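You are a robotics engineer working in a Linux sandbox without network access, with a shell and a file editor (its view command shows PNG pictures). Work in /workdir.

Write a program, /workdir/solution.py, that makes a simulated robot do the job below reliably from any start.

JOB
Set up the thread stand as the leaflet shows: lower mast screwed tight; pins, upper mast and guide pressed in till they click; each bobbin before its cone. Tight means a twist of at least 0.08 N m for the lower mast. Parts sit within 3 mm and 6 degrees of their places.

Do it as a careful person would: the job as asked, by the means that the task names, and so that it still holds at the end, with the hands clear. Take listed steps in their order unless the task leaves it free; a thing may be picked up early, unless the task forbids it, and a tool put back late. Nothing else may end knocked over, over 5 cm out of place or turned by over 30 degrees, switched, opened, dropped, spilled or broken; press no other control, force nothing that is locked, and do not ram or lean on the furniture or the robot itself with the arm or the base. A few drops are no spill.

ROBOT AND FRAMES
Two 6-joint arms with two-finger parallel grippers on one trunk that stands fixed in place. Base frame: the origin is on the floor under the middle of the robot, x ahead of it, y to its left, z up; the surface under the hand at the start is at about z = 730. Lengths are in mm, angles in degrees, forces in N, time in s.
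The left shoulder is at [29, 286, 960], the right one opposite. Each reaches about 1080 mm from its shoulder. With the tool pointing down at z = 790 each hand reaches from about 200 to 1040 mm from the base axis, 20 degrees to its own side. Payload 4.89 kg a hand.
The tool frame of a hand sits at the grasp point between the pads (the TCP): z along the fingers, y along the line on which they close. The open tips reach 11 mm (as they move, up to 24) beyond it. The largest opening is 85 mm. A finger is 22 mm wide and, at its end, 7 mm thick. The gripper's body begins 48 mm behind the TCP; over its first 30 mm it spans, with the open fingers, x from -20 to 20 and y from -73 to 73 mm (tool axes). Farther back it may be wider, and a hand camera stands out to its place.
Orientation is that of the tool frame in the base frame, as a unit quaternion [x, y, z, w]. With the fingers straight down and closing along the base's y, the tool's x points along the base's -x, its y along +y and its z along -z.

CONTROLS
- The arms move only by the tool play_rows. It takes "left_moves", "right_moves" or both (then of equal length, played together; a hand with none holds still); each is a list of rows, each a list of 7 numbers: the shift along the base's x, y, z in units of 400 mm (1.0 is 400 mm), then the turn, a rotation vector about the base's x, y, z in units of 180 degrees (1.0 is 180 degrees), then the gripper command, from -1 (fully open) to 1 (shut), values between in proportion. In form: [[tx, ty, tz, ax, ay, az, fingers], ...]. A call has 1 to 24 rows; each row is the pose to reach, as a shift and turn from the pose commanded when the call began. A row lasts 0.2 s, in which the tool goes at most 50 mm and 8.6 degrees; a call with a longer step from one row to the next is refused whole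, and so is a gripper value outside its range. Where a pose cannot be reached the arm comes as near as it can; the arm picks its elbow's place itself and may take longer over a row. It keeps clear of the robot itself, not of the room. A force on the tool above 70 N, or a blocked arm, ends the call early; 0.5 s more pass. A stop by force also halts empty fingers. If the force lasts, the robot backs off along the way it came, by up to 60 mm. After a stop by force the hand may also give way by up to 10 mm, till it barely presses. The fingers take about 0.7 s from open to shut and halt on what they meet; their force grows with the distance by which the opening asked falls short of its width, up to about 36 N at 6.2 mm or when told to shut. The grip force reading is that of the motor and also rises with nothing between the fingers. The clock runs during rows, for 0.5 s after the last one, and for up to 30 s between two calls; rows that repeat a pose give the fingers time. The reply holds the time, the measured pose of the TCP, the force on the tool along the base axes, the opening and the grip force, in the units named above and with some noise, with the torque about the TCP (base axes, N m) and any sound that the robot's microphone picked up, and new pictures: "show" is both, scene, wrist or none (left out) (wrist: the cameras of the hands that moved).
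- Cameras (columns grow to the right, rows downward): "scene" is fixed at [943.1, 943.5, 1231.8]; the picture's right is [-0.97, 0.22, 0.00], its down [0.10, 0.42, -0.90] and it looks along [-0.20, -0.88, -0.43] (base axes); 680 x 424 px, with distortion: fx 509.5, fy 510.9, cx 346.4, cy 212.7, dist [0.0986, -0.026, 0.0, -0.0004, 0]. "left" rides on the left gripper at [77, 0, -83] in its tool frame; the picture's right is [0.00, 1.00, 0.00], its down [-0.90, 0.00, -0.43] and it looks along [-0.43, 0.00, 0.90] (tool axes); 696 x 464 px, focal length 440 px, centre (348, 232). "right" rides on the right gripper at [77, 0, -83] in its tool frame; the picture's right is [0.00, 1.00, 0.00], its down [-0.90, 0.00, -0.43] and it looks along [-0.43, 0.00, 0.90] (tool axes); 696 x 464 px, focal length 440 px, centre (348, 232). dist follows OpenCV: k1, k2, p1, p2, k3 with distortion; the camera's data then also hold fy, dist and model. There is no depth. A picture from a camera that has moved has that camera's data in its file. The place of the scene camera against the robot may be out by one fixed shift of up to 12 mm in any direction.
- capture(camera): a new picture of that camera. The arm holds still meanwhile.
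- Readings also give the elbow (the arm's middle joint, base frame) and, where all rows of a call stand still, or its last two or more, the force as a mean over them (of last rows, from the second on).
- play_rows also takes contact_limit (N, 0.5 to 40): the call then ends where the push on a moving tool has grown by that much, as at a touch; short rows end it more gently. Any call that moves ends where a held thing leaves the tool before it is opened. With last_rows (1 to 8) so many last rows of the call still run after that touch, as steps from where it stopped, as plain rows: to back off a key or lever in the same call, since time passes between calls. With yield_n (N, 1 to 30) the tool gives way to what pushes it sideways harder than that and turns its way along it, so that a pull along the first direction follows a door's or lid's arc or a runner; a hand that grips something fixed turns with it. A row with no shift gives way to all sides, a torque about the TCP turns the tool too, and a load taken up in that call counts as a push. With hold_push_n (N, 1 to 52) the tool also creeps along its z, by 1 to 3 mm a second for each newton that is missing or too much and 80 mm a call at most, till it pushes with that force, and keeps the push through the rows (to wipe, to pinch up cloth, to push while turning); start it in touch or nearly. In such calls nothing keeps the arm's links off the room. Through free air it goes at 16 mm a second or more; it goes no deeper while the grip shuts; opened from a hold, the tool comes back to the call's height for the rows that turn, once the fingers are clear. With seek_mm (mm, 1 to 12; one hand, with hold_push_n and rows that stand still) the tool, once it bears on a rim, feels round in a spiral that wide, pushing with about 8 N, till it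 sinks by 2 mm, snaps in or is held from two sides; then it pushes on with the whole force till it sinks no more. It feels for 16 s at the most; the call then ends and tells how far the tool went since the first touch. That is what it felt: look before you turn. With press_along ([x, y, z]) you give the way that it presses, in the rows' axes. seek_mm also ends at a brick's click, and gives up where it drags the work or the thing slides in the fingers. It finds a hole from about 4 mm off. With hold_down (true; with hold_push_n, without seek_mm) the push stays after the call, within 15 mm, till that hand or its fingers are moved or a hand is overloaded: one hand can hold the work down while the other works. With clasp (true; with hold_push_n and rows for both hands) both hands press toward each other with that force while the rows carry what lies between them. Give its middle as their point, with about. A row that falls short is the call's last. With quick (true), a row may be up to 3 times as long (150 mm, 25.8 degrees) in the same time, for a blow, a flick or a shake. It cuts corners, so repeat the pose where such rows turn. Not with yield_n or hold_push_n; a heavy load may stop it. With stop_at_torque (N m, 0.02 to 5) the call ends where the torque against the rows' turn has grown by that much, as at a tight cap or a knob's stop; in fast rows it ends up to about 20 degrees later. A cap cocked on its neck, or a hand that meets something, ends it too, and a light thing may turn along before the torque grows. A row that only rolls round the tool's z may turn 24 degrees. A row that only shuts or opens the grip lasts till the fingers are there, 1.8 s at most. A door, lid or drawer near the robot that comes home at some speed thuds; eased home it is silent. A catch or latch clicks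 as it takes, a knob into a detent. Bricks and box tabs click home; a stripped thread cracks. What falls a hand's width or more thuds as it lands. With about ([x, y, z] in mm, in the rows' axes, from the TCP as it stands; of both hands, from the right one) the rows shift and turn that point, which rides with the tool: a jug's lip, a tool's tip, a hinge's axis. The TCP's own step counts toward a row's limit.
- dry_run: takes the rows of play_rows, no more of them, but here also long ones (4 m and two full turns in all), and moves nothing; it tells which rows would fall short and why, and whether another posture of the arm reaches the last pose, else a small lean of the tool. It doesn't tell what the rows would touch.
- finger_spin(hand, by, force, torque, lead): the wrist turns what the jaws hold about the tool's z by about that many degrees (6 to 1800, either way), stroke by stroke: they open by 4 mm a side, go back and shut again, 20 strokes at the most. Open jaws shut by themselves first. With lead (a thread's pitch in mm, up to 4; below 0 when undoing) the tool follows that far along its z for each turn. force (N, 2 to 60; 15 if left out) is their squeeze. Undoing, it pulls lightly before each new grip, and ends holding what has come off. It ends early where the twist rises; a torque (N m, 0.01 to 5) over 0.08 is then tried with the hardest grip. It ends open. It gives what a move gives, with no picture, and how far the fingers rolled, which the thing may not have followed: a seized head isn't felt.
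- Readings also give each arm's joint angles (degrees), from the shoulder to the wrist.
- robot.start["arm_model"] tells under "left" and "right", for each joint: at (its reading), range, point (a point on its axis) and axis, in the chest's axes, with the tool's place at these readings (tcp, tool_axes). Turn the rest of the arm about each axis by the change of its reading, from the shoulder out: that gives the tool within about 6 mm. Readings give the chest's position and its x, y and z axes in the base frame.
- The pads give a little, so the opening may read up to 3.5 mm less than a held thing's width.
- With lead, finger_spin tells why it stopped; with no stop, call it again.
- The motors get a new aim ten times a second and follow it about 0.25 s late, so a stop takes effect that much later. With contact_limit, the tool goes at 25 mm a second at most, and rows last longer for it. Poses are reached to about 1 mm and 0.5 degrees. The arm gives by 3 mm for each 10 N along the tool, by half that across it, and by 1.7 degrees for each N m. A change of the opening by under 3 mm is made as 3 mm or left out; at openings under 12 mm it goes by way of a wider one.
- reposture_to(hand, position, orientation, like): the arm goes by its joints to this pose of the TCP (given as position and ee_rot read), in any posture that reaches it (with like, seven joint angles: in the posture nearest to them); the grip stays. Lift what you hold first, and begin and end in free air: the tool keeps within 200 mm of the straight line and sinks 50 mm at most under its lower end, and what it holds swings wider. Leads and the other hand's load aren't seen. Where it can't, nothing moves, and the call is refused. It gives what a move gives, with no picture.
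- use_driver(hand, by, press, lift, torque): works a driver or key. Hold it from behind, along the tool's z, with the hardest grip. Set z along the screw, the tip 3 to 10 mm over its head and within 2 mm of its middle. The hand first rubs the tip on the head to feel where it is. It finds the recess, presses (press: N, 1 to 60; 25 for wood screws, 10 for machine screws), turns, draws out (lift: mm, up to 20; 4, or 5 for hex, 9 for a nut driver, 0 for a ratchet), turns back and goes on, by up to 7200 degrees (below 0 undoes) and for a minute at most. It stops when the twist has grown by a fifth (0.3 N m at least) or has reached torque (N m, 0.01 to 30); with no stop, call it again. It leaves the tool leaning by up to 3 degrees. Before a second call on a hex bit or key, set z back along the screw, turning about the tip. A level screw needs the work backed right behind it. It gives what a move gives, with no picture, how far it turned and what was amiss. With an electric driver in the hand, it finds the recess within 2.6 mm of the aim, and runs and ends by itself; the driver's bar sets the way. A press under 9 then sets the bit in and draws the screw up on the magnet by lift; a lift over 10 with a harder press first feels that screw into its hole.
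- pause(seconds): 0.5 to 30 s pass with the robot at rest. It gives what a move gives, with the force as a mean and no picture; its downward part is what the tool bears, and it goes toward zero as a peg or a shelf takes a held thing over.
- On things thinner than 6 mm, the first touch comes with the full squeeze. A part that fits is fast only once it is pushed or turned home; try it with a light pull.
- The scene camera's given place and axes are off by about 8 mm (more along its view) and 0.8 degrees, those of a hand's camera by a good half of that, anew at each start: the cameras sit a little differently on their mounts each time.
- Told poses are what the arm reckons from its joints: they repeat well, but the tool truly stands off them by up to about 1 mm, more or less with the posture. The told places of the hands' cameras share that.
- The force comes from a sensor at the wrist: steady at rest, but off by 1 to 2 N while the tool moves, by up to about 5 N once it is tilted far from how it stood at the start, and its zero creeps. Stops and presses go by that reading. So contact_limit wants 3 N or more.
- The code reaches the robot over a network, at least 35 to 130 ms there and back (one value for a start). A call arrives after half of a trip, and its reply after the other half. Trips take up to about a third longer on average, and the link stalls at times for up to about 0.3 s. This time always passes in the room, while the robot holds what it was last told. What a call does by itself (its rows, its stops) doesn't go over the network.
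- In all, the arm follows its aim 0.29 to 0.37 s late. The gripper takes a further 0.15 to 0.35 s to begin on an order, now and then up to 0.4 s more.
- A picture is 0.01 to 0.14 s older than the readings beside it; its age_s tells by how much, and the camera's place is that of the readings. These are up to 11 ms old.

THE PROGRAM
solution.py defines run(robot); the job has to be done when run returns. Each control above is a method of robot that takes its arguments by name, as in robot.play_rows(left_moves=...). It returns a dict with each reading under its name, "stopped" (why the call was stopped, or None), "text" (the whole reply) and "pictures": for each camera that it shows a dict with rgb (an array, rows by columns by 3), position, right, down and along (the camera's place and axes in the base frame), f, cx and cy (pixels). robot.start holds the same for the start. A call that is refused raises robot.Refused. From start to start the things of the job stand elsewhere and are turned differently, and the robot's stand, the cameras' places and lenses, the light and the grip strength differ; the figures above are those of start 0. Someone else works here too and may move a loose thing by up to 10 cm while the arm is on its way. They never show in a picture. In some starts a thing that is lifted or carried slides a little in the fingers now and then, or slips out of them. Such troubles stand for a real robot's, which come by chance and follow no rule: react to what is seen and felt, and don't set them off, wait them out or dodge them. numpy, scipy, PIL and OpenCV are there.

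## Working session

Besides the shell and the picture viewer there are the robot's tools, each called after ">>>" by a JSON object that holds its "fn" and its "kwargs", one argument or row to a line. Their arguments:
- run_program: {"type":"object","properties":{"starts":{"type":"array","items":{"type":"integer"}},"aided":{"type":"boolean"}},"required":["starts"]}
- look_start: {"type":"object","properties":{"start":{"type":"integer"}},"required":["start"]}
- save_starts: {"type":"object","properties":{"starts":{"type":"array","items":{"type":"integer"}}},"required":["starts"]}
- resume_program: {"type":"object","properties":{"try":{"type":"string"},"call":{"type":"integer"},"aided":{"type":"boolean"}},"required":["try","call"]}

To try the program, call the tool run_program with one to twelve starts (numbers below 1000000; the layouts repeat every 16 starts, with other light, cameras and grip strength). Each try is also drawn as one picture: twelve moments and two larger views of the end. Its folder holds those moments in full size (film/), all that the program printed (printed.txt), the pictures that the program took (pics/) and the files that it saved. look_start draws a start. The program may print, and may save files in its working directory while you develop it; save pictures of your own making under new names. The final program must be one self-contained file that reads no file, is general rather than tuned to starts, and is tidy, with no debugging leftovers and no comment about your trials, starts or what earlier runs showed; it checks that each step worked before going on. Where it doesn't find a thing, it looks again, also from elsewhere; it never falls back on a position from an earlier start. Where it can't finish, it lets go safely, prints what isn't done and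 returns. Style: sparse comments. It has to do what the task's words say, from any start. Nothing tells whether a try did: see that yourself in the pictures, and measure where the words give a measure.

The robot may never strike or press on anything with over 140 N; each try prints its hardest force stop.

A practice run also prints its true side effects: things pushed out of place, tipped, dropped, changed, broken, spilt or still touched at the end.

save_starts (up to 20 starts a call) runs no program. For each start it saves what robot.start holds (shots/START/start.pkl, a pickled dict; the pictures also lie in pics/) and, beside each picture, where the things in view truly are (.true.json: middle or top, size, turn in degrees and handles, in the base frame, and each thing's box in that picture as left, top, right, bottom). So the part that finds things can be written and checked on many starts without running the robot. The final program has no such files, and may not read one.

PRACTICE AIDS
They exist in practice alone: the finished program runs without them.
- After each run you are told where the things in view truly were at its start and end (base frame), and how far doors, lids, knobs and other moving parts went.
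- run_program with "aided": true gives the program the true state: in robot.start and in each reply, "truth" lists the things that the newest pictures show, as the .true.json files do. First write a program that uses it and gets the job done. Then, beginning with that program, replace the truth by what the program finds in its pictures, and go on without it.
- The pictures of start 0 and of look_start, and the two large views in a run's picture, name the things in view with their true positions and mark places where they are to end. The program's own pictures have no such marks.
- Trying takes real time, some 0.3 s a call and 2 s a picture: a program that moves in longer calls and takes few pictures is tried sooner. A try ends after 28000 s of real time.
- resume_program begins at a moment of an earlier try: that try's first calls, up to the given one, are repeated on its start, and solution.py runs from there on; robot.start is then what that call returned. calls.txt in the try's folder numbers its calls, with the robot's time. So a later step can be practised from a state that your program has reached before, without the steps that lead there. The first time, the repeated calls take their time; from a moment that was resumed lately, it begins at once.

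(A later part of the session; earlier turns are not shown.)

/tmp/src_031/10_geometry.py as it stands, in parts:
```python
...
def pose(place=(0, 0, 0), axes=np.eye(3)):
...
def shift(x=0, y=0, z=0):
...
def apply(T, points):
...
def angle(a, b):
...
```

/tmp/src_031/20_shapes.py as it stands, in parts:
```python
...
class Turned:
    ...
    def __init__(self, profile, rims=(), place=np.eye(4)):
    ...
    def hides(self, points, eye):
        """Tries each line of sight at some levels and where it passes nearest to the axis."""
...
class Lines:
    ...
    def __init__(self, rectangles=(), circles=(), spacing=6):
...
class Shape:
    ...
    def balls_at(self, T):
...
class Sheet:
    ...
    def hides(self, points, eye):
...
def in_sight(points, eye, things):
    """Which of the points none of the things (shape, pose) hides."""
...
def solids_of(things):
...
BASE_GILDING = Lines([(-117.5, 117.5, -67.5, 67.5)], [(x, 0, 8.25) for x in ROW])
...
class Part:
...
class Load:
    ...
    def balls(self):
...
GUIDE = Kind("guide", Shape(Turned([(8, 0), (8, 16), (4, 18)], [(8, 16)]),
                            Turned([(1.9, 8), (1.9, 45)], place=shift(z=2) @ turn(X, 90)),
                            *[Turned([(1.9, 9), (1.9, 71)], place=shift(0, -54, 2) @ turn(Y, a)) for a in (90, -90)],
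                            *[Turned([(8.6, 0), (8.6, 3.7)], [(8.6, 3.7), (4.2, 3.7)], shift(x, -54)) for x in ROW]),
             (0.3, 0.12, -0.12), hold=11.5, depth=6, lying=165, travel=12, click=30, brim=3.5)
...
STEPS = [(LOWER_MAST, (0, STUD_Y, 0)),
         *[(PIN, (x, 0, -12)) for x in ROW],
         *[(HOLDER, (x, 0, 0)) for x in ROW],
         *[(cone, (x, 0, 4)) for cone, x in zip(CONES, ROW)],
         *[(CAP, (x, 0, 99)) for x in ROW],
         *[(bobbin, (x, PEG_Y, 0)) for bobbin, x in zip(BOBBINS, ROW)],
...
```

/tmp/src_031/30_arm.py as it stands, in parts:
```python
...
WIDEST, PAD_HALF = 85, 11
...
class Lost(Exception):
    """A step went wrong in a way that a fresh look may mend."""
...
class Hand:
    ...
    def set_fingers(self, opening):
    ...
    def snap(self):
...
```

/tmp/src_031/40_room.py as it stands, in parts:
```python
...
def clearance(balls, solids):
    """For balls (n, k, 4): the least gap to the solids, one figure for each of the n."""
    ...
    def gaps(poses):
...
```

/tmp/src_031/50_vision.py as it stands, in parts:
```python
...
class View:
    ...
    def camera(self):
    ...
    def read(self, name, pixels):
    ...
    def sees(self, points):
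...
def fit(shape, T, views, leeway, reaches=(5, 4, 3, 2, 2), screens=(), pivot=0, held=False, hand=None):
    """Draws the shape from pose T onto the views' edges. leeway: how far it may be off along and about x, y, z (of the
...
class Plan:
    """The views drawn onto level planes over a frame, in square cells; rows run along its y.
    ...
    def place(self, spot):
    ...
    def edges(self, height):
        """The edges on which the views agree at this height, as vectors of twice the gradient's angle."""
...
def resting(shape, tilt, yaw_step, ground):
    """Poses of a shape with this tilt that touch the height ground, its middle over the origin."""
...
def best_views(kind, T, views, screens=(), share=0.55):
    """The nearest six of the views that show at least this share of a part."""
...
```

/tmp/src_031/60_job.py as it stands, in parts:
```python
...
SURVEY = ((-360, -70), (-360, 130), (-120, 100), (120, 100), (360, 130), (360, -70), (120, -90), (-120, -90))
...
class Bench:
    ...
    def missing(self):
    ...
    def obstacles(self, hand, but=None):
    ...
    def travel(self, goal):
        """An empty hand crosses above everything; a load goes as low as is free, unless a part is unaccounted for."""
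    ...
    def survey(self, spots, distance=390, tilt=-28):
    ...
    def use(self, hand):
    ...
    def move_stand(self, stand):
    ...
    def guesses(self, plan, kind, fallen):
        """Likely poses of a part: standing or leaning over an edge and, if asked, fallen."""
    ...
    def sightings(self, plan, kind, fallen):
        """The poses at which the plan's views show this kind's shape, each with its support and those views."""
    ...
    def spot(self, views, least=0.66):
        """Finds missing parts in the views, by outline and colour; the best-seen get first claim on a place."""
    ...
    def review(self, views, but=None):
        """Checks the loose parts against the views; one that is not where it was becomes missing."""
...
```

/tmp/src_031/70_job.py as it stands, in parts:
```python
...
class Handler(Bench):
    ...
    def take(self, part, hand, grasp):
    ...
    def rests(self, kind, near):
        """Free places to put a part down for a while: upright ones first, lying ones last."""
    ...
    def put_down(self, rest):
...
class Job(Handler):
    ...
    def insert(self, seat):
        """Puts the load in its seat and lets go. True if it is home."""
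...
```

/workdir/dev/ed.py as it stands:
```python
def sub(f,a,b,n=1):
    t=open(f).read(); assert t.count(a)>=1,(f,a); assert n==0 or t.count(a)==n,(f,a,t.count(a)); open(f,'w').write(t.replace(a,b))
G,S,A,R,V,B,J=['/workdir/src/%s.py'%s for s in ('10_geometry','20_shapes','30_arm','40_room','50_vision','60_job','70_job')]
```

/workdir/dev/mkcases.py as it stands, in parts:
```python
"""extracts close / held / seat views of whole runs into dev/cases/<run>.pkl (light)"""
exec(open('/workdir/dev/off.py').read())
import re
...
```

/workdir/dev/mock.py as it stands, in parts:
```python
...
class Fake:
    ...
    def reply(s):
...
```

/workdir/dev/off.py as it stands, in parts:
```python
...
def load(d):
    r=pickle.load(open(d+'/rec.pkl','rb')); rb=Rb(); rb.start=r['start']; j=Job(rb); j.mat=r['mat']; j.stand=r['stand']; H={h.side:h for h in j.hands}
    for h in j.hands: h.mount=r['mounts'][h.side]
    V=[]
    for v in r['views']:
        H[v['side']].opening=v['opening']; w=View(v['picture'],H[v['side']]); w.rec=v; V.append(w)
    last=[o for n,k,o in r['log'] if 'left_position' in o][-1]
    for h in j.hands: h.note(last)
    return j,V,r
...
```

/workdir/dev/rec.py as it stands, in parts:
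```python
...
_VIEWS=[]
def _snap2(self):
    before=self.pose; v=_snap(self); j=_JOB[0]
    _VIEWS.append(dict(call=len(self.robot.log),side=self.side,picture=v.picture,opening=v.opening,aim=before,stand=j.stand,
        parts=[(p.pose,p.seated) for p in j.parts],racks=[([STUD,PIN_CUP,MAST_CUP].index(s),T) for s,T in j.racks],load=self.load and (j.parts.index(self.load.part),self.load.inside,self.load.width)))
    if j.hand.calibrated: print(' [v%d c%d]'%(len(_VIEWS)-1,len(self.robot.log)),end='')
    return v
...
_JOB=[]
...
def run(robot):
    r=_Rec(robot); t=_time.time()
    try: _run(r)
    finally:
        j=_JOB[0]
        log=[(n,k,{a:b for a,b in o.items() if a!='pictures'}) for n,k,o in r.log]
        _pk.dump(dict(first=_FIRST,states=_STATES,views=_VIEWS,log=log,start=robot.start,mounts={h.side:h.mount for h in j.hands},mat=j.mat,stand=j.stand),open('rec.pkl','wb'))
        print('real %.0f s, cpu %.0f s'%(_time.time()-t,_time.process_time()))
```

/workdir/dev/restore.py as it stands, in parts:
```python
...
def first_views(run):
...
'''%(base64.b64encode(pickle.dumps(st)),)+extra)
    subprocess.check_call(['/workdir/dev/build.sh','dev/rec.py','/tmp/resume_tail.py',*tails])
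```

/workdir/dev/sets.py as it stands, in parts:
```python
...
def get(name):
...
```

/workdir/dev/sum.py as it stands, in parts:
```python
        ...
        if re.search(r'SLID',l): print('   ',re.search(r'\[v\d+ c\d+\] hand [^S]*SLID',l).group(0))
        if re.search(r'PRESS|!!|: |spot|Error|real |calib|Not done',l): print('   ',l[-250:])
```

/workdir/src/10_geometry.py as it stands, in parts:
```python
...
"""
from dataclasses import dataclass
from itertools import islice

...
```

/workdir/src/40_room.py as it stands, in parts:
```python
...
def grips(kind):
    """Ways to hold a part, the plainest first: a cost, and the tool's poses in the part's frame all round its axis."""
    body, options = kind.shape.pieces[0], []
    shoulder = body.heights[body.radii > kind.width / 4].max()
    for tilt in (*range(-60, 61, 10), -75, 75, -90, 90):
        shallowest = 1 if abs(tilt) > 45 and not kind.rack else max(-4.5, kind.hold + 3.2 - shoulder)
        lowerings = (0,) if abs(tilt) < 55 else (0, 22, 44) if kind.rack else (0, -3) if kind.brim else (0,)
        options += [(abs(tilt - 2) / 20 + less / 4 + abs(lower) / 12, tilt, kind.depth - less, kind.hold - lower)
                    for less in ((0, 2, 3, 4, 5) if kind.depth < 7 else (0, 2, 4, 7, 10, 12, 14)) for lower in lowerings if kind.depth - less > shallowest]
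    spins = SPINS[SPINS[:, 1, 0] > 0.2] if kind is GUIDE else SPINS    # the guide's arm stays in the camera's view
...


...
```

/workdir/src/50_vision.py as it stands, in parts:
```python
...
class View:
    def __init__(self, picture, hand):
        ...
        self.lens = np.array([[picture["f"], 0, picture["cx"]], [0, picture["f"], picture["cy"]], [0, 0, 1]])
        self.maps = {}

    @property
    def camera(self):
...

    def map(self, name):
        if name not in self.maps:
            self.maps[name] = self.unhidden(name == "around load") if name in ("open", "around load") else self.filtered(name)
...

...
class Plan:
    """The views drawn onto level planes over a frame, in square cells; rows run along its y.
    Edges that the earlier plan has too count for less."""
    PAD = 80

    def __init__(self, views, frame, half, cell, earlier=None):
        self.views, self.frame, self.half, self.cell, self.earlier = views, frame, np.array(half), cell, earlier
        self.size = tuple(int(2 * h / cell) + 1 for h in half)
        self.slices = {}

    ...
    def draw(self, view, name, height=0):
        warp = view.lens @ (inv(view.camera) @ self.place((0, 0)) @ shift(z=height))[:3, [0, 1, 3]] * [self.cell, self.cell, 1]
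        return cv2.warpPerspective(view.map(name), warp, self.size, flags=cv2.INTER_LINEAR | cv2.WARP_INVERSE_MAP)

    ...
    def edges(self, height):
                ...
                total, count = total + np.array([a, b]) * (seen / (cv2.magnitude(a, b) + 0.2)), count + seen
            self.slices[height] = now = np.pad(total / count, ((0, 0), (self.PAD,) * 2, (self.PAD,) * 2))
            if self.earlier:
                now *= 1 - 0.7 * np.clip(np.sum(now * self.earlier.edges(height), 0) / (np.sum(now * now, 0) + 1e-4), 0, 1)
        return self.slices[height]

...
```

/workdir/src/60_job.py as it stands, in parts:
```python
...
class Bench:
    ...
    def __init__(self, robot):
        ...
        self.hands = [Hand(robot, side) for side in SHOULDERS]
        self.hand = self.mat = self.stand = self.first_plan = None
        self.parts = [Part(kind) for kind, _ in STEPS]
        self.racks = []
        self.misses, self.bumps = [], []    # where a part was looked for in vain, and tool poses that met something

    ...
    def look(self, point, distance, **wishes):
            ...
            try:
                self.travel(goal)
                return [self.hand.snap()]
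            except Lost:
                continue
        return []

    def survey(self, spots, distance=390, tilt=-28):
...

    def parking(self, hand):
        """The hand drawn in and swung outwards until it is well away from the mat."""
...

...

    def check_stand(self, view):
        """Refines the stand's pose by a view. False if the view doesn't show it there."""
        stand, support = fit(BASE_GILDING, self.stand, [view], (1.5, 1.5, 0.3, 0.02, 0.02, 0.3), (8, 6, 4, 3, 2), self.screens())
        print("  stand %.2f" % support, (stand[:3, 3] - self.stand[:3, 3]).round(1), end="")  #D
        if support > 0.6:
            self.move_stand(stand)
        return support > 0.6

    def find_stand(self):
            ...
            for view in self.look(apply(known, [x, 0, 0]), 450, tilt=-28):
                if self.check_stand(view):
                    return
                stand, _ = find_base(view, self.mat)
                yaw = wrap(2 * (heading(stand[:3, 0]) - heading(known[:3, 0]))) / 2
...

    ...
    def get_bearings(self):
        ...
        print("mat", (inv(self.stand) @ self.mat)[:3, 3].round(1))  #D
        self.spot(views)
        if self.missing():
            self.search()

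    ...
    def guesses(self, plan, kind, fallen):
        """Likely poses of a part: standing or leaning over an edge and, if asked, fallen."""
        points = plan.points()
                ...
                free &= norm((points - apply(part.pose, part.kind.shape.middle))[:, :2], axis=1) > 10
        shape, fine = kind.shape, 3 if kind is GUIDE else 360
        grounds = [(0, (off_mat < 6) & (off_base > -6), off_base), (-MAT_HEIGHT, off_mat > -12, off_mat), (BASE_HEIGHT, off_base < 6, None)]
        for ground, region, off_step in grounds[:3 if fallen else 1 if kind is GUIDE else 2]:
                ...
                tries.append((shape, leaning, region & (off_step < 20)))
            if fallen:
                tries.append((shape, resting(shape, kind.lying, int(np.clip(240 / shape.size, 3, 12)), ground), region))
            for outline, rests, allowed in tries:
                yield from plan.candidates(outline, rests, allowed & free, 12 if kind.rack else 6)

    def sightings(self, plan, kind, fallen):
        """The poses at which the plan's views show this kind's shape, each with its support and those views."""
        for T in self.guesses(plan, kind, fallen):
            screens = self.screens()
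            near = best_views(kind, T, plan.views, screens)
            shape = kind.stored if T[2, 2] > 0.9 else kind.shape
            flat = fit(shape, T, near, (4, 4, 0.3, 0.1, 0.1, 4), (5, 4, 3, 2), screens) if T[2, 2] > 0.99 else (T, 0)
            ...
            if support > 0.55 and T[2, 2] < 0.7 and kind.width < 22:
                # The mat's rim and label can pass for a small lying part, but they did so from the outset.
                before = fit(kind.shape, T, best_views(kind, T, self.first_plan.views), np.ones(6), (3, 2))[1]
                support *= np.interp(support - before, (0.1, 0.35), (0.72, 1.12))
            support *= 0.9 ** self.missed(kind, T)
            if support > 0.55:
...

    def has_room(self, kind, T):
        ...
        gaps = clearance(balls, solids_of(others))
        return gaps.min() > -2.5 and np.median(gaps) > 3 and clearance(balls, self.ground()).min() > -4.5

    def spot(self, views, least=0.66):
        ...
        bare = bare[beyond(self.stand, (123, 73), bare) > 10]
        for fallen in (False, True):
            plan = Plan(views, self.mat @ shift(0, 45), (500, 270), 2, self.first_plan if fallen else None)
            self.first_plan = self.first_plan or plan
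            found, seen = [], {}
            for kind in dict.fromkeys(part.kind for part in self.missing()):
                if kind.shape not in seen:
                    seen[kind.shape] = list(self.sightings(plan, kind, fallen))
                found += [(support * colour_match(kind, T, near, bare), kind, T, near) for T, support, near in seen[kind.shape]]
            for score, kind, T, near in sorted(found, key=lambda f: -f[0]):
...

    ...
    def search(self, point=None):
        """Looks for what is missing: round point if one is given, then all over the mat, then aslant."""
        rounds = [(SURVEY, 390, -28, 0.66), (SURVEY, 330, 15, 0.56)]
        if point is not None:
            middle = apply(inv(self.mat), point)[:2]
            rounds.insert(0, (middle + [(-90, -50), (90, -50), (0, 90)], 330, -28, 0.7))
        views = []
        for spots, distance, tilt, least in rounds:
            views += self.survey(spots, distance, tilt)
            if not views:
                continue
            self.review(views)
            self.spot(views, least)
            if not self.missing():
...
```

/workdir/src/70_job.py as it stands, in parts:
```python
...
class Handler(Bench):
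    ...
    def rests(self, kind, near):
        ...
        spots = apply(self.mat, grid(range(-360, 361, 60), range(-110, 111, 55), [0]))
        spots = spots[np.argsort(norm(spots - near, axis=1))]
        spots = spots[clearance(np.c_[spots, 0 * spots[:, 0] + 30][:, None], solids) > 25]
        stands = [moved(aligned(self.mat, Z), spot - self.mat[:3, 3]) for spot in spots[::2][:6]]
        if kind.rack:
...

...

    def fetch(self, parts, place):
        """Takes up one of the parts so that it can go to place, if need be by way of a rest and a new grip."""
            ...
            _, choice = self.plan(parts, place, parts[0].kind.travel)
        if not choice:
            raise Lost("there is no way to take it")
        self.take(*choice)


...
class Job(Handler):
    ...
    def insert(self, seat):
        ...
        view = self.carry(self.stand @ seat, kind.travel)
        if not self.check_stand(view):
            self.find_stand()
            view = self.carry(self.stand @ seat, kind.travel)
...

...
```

```bash
cd /workdir; cat > /tmp/e.py <<'E'
exec(open('/workdir/dev/ed.py').read())
sub(V,'''        self.maps = {}

    @property''','''        self.maps, self.changes = {}, None

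    @property''')
sub(V,'''    def map(self, name):
''','''    def homography(self, plane):
        return self.lens @ (inv(self.camera) @ plane)[:3, [0, 1, 3]]

    def compare(self, earlier, plane):
        """Makes changes: this view with all blanked out that an earlier one from the same place showed too."""
        now, warp = self.map("tone"), self.homography(plane) @ inv(earlier.homography(plane))
        before, seen = (cv2.warpPerspective(earlier.map(name), warp, now.shape[1::-1]) for name in ("tone", "open"))
        seen *= self.map("open")
        before *= np.median(now[seen > 0.9] / before[seen > 0.9], 0)
        self.changes = View(self.picture, self.hand)
        self.changes.maps = {"open": seen, "tone": now - np.clip(now, cv2.erode(before, None), cv2.dilate(before, None))}

    def map(self, name):
''')
sub(V,'''    """The views drawn onto level planes over a frame, in square cells; rows run along its y.
    Edges that the earlier plan has too count for less."""''','''    """The views drawn onto level planes over a frame, in square cells; rows run along its y."""''')
sub(V,'''    def __init__(self, views, frame, half, cell, earlier=None):
        self.views, self.frame, self.half, self.cell, self.earlier = views, frame, np.array(half), cell, earlier
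''','''    def __init__(self, views, frame, half, cell):
        self.views, self.frame, self.half, self.cell = views, frame, np.array(half), cell
''')
sub(V,"warp = view.lens @ (inv(view.camera) @ self.place((0, 0)) @ shift(z=height))[:3, [0, 1, 3]] * [self.cell, self.cell, 1]",
      "warp = view.homography(self.place((0, 0)) @ shift(z=height)) * [self.cell, self.cell, 1]")
sub(V,'''            self.slices[height] = now = np.pad(total / count, ((0, 0), (self.PAD,) * 2, (self.PAD,) * 2))
            if self.earlier:
                now *= 1 - 0.7 * np.clip(np.sum(now * self.earlier.edges(height), 0) / (np.sum(now * now, 0) + 1e-4), 0, 1)
''','''            self.slices[height] = np.pad(total / count, ((0, 0), (self.PAD,) * 2, (self.PAD,) * 2))
''')

sub(B,"self.hand = self.mat = self.stand = self.first_plan = None","self.hand = self.mat = self.stand = None")
sub(B,"        self.racks = []\n","        self.racks, self.first_views = [], []\n")
sub(B,'''    def parking(self, hand):''','''    def revisit(self):
        """Takes the first views again, each knowing what has changed since."""
        views = []
        for first in self.first_views:
            self.use(first.hand)
            if clearance(self.hand.balls(first.tool[None], WIDEST), self.obstacles(self.hand)) > 20:
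                with suppress(Lost):
                    self.travel(first.tool)
                    self.hand.set_fingers(WIDEST)
                    views.append(self.hand.snap())
                    views[-1].compare(first, self.mat)
        return views

    def parking(self, hand):''')
sub(B,'''            try:
                self.travel(goal)
                return [self.hand.snap()]
            except Lost:
                continue
''','''            with suppress(Lost):
                self.travel(goal)
                return [self.hand.snap()]
''')
sub(G,"from dataclasses import dataclass\n","from contextlib import suppress\nfrom dataclasses import dataclass\n")
sub(B,'''    def check_stand(self, view):
        """Refines the stand's pose by a view. False if the view doesn't show it there."""
        stand, support = fit(BASE_GILDING, self.stand, [view], (1.5, 1.5, 0.3, 0.02, 0.02, 0.3), (8, 6, 4, 3, 2), self.screens())
        print("  stand %.2f" % support, (stand[:3, 3] - self.stand[:3, 3]).round(1), end="")  #D
        if support > 0.6:
            self.move_stand(stand)
        return support > 0.6
''','''    def base_in_view(self, view):
        """The share of the base's gilding that nothing hides."""
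        points = apply(self.stand, BASE_GILDING.points)
        return np.mean(view.sees(points) & in_sight(points, view.camera[:3, 3], self.screens()))

    def check_stand(self, view, least=0.6):
        """Refines the stand's pose by a view. False if the view doesn't bear it out."""
        stand, support = fit(BASE_GILDING, self.stand, [view], (1.5, 1.5, 0.3, 0.02, 0.02, 0.3), (8, 6, 4, 3, 2), self.screens())
        print("  stand %.2f/%.2f" % (support, self.base_in_view(view)), (stand[:3, 3] - self.stand[:3, 3]).round(1), end="")  #D
        if support > least:
            self.move_stand(stand)
        return support > least
''')
sub(B,'''                if self.check_stand(view):
                    return
                stand, _ = find_base''','''                if self.base_in_view(view) < 0.2 or self.check_stand(view):
                    return
                stand, _ = find_base''')
sub(B,'''                if self.check_stand(view):
                    return
                self.move_stand(known)''','''                if self.base_in_view(view) > 0.5 and self.check_stand(view, 0.8):
                    return
                self.move_stand(known)''')
sub(J,'''        if not self.check_stand(view):
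''','''        if self.base_in_view(view) > 0.08 and not self.check_stand(view):
''')
sub(B,'''        self.spot(views)
        if self.missing():''','''        self.first_views = views
        self.spot(views)
        if self.missing():''')
sub(B,'''        """Likely poses of a part: standing or leaning over an edge and, if asked, fallen."""''','''        """Likely poses of a part: standing or leaning over an edge and, if asked, lying or propped on something."""''')
sub(B,'''            if fallen:
                tries.append((shape, resting(shape, kind.lying, int(np.clip(240 / shape.size, 3, 12)), ground), region))
''','''            if fallen:
                tries.append((shape, resting(shape, kind.lying, yaw_step, ground), region))
            if fallen and shape.size > 35 and not ground:
                tries += [(shape, [T for side in (-1, 1) for T in resting(shape, kind.lying + side * slope, yaw_step, 0)], free) for slope in (8, 16, 26)]
''')
sub(B,"        shape, fine = kind.shape, 3 if kind is GUIDE else 360\n","        shape, fine, yaw_step = kind.shape, 3 if kind is GUIDE else 360, int(np.clip(240 / kind.shape.size, 3, 12))\n")
sub(B,'''    def sightings(self, plan, kind, fallen):
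        """The poses at which the plan's views show this kind's shape, each with its support and those views."""
        for T in self.guesses(plan, kind, fallen):
            screens = self.screens()
            near = best_views(kind, T, plan.views, screens)
''','''    def sightings(self, views, plan, kind, fallen):
        """The poses at which the views show this kind's shape, each with its support and the views that show it best."""
        screens, changes = self.screens(), [view.changes for view in views if view.changes]
        for T in self.guesses(plan, kind, fallen):
            near = best_views(kind, T, views, screens)
''')
sub(B,'''                # The mat's rim and label can pass for a small lying part, but they did so from the outset.
                before = fit(kind.shape, T, best_views(kind, T, self.first_plan.views), np.ones(6), (3, 2))[1]
                support *= np.interp(support - before, (0.1, 0.35), (0.72, 1.12))
''','''                # The edges of mat and base can pass for a small lying part, but they were there from the outset.
                new = fit(kind.shape, T, best_views(kind, T, changes, screens, 0.4), np.full(6, 0.3), (2,), screens)[1]
                self.debug.append((kind.name, support, new, T))  #D
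                support *= np.interp(new, (0.25, 0.5), (0.5, 1.1))
''')
sub(B,"        self.parts = [Part(kind) for kind, _ in STEPS]\n","        self.parts = [Part(kind) for kind, _ in STEPS]\n        self.debug = []  #D\n")
sub(B,"return gaps.min() > -2.5 and","return gaps.min() > -2 - kind.shape.size / 10 and")
sub(B,'''        for fallen in (False, True):
            plan = Plan(views, self.mat @ shift(0, 45), (500, 270), 2, self.first_plan if fallen else None)
            self.first_plan = self.first_plan or plan
            found, seen = [], {}
            for kind in dict.fromkeys(part.kind for part in self.missing()):
                if kind.shape not in seen:
                    seen[kind.shape] = list(self.sightings(plan, kind, fallen))
''','''        whole, changed = (Plan(some, self.mat @ shift(0, 45), (500, 270), 2) for some in (views, [v.changes for v in views if v.changes]))
        for plan, fallen in ((whole, False), (changed, True), (whole, True)):
            found, seen = [], {}
            for kind in dict.fromkeys(part.kind for part in self.missing() if plan.views):
                if kind.shape not in seen:
                    seen[kind.shape] = list(self.sightings(views, plan, kind, fallen))
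''')
sub(B,'''        """Looks for what is missing: round point if one is given, then all over the mat, then aslant."""
        rounds = [(SURVEY, 390, -28, 0.66), (SURVEY, 330, 15, 0.56)]
        if point is not None:
            middle = apply(inv(self.mat), point)[:2]
            rounds.insert(0, (middle + [(-90, -50), (90, -50), (0, 90)], 330, -28, 0.7))
        views = []
        for spots, distance, tilt, least in rounds:
            views += self.survey(spots, distance, tilt)
            if not views:
                continue
            self.review(views)
''','''        """Looks for what is missing: given a point, round it and for changes; then all over the mat, then aslant."""
        rounds = [(lambda: self.survey(SURVEY), 0.66), (lambda: self.survey(SURVEY, 330, 15), 0.56)]
        if point is not None:
            around = apply(inv(self.mat), point)[:2] + [(-90, -50), (90, -50), (0, 90)]
            rounds[:0] = (lambda: self.survey(around, 330), 0.7), (self.revisit, 0.66)
        views = []
        for looks, least in rounds:
            views += looks()
            self.review(views)
''')

sub(R,"(0, 22, 44) if kind.rack else","range(0, kind.hold - 19, 18) if kind.rack else")

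sub(J,'''        spots = spots[np.argsort(norm(spots - near, axis=1))]
        spots = spots[clearance(np.c_[spots, 0 * spots[:, 0] + 30][:, None], solids) > 25]
''','''        crowding = -np.minimum(clearance(np.c_[spots, np.full(len(spots), 90)][:, None], solids), 0)
        spots = spots[[i for i in np.argsort(norm(spots - near, axis=1) + 8 * crowding) if crowding[i] < 35]]
''')
sub(J,'''    def fetch(self, parts, place):''','''    def make_room(self, parts):
        """Moves the loose part that most hems in one of these parts to a free place."""
        def slack(other):
            solids = solids_of([(other.kind.shape, other.pose)])
            return min(clearance(part.kind.shape.balls_at(part.pose)[None] + [0, 0, 0, 60], solids)[0] + 60 for part in parts) - 0.7 * other.kind.shape.top

        others = [other for other in self.parts if other.pose is not None and not other.seated and other not in parts]
        for other in sorted((other for other in others if slack(other) < 20), key=slack):
            for rest in islice(self.rests(other.kind, other.pose[:3, 3]), 6):
                if choice := self.plan([other], rest.release, rest.travel)[1]:
                    print("  ROOM", other.kind.name)  #D
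                    self.take(*choice)
                    return self.put_down(rest)

    def fetch(self, parts, place):''')
sub(J,'''        if not choice:
            raise Lost("there is no way to take it")
''','''        if not choice:
            self.make_room(parts)
            raise Lost("there was no way to take it")
''')
E
python3 /tmp/e.py; grep -n "first_plan" -r src dev/*.py
```

```text
dev/det.py:6:    if true is None: j.first_plan=Plan(get('018_start56')[1],j.mat@shift(0,45),(500,270),2); j.hand.reply['time_s']=100
dev/restore.py:22:    self.first_plan=Plan(V,self.mat@shift(0,45),(500,270),2)
```

```bash
cd /workdir; python3 - <<'E'
exec(open('/workdir/dev/ed.py').read())
sub('dev/restore.py',"self.first_plan=Plan(V,self.mat@shift(0,45),(500,270),2)","self.first_views=V")
sub('dev/det.py',"    if true is None: j.first_plan=Plan(get('018_start56')[1],j.mat@shift(0,45),(500,270),2); j.hand.reply['time_s']=100\n","    if true is None: continue\n")
sub('dev/rec.py',"opening=v.opening,aim=before,","opening=v.opening,aim=before,truth=self.robot.log[-1][2].get('truth'),")
sub('dev/rec.py',"_JOB=[]\n","""_JOB=[]
_cmp=View.compare
def _cmp2(v,first,plane): _VIEWS[-1]['first']=_JOB[0].first_views.index(first); return _cmp(v,first,plane)
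View.compare=_cmp2
_spot=Job.spot
def _spot2(j,views,least=0.66):
    j.debug=[]; miss=j.missing(); _SPOTS.append(dict(view=len(_VIEWS),n=len(views),least=least,parts=[(p.pose,p.seated) for p in j.parts],misses=list(j.misses),stand=j.stand)); _spot(j,views,least)
    for name,s,n,T in sorted(j.debug,key=lambda d:-d[2])[:2]: print('   lying',name,'%.2f new %.2f'%(s,n),apply(inv(j.mat),T[:3,3]).round(),round(angle(T[:3,2],Z)))
    tr={(t['name'],*t['centre']):t for v in _VIEWS[-len(views):] for t in v['truth'] or []} if views and j.hand.reply['time_s']>100 else {}
    for p in miss:
        if p.pose is not None and tr:
            c=apply(p.pose,p.kind.shape.top/2*Z); t=min(tr.values(),key=lambda t:norm(t['centre']-c)); print('   TRUTH',t['name'],(t['centre']-c).round(1),t.get('tilt'))
Job.spot=_spot2
_SPOTS=[]
""")
sub('dev/rec.py',"dict(first=_FIRST,","dict(spots=_SPOTS,first=_FIRST,")
sub('dev/off.py',"    last=[o for","""    for w in V:
        if 'first' in w.rec and not r.get('first'): w.compare(V[w.rec['first']],j.mat)
    last=[o for""")
sub('dev/sum.py',"r'stand (\\d\\S+)'","r'stand (\\d[\\d.]+)'")
sub('dev/sum.py',"l[-250:])","re.sub(r'( ?\\[v\\d+ c\\d+\\]){2,}',lambda m:' ..'+m.group(1),l)[-250:])")
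sub('dev/sum.py',"PRESS|","PRESS|ROOM|TRUTH|DROP|SKIP|lying|")
E
export OMP_NUM_THREADS=1 OPENBLAS_NUM_THREADS=1; (python3 dev/det.py 0 2 > /tmp/m1.txt 2>&1 &  python3 dev/det.py 1 2 > /tmp/m2.txt 2>&1; wait); cat /tmp/m1.txt /tmp/m2.txt
```

```text
  spot cream cone 0.68 [-280. -116.   59.] 0
010_start32 29s [] []
010_start35 17s [] []
010_start38 13s [] []
  spot cream cone 0.72 [-294.   37.   59.] 0
010_start42 37s [] []
010_start44 34s [] []
  spot cream cone 0.72 [ -43. -158.   59.] 0
015_start1 34s [] []
017_start49 20s [] []
018_start56 13s [] []
021_start29 31s [] []
026_start64 15s [] []
026_start69 13s [] []
026_start74 11s [] []
632.13671875
010_start34 12s [] []
010_start37 12s [] []
010_start40 12s [] []
010_start43 25s [] []
011_start0 15s [] []
016_start13 28s [] []
018_start54 29s [] []
021_start20 17s [] ['red cone [ 2.2 -3.7 -0.7] 0']
021_start31 43s [] []
026_start66 14s [] []
  spot cream bobbin 0.72 [97. 81.  5.] 0
026_start72 49s [] []
642.99609375
```

```bash
cd /workdir && ls && ls src dev && wc -l src/*.py && cat dev/build.sh
```

```text
dev
pics
runs
shots
solution.py
src
start0
dev:
build.sh
cal0.py
calls.py
cands.py
cases
cases.py
det.py
det1.py
det2.py
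drop.py
e1.py
e2.py
e3.py
ed.py
layouts.pkl
meas.py
mk_drop2.py
mkcases.py
mklay.py
mock.py
mock2.py
mont.py
off.py
opts.py
rec.py
restore.py
resume.py
sets.pkl
sets.py
slip.py
st019.pkl
sum.py
t_back.py
t_drop.py
t_settle.py
x_photo.py
x_reach.py
x_width.py
xlib.py

src:
10_geometry.py
20_shapes.py
30_arm.py
40_room.py
50_vision.py
60_job.py
70_job.py
   76 src/10_geometry.py
  215 src/20_shapes.py
  194 src/30_arm.py
  111 src/40_room.py
  261 src/50_vision.py
  312 src/60_job.py
  470 src/70_job.py
 1639 total
#!/bin/bash
# with tails: keeps the lines marked #D; without: the final program
cd /workdir
if [ $# -gt 0 ]; then cat src/*.py "$@" > solution.py; else cat src/*.py | grep -v '#D$' > solution.py; fi
python3 -c "import ast;ast.parse(open('solution.py').read())"
```

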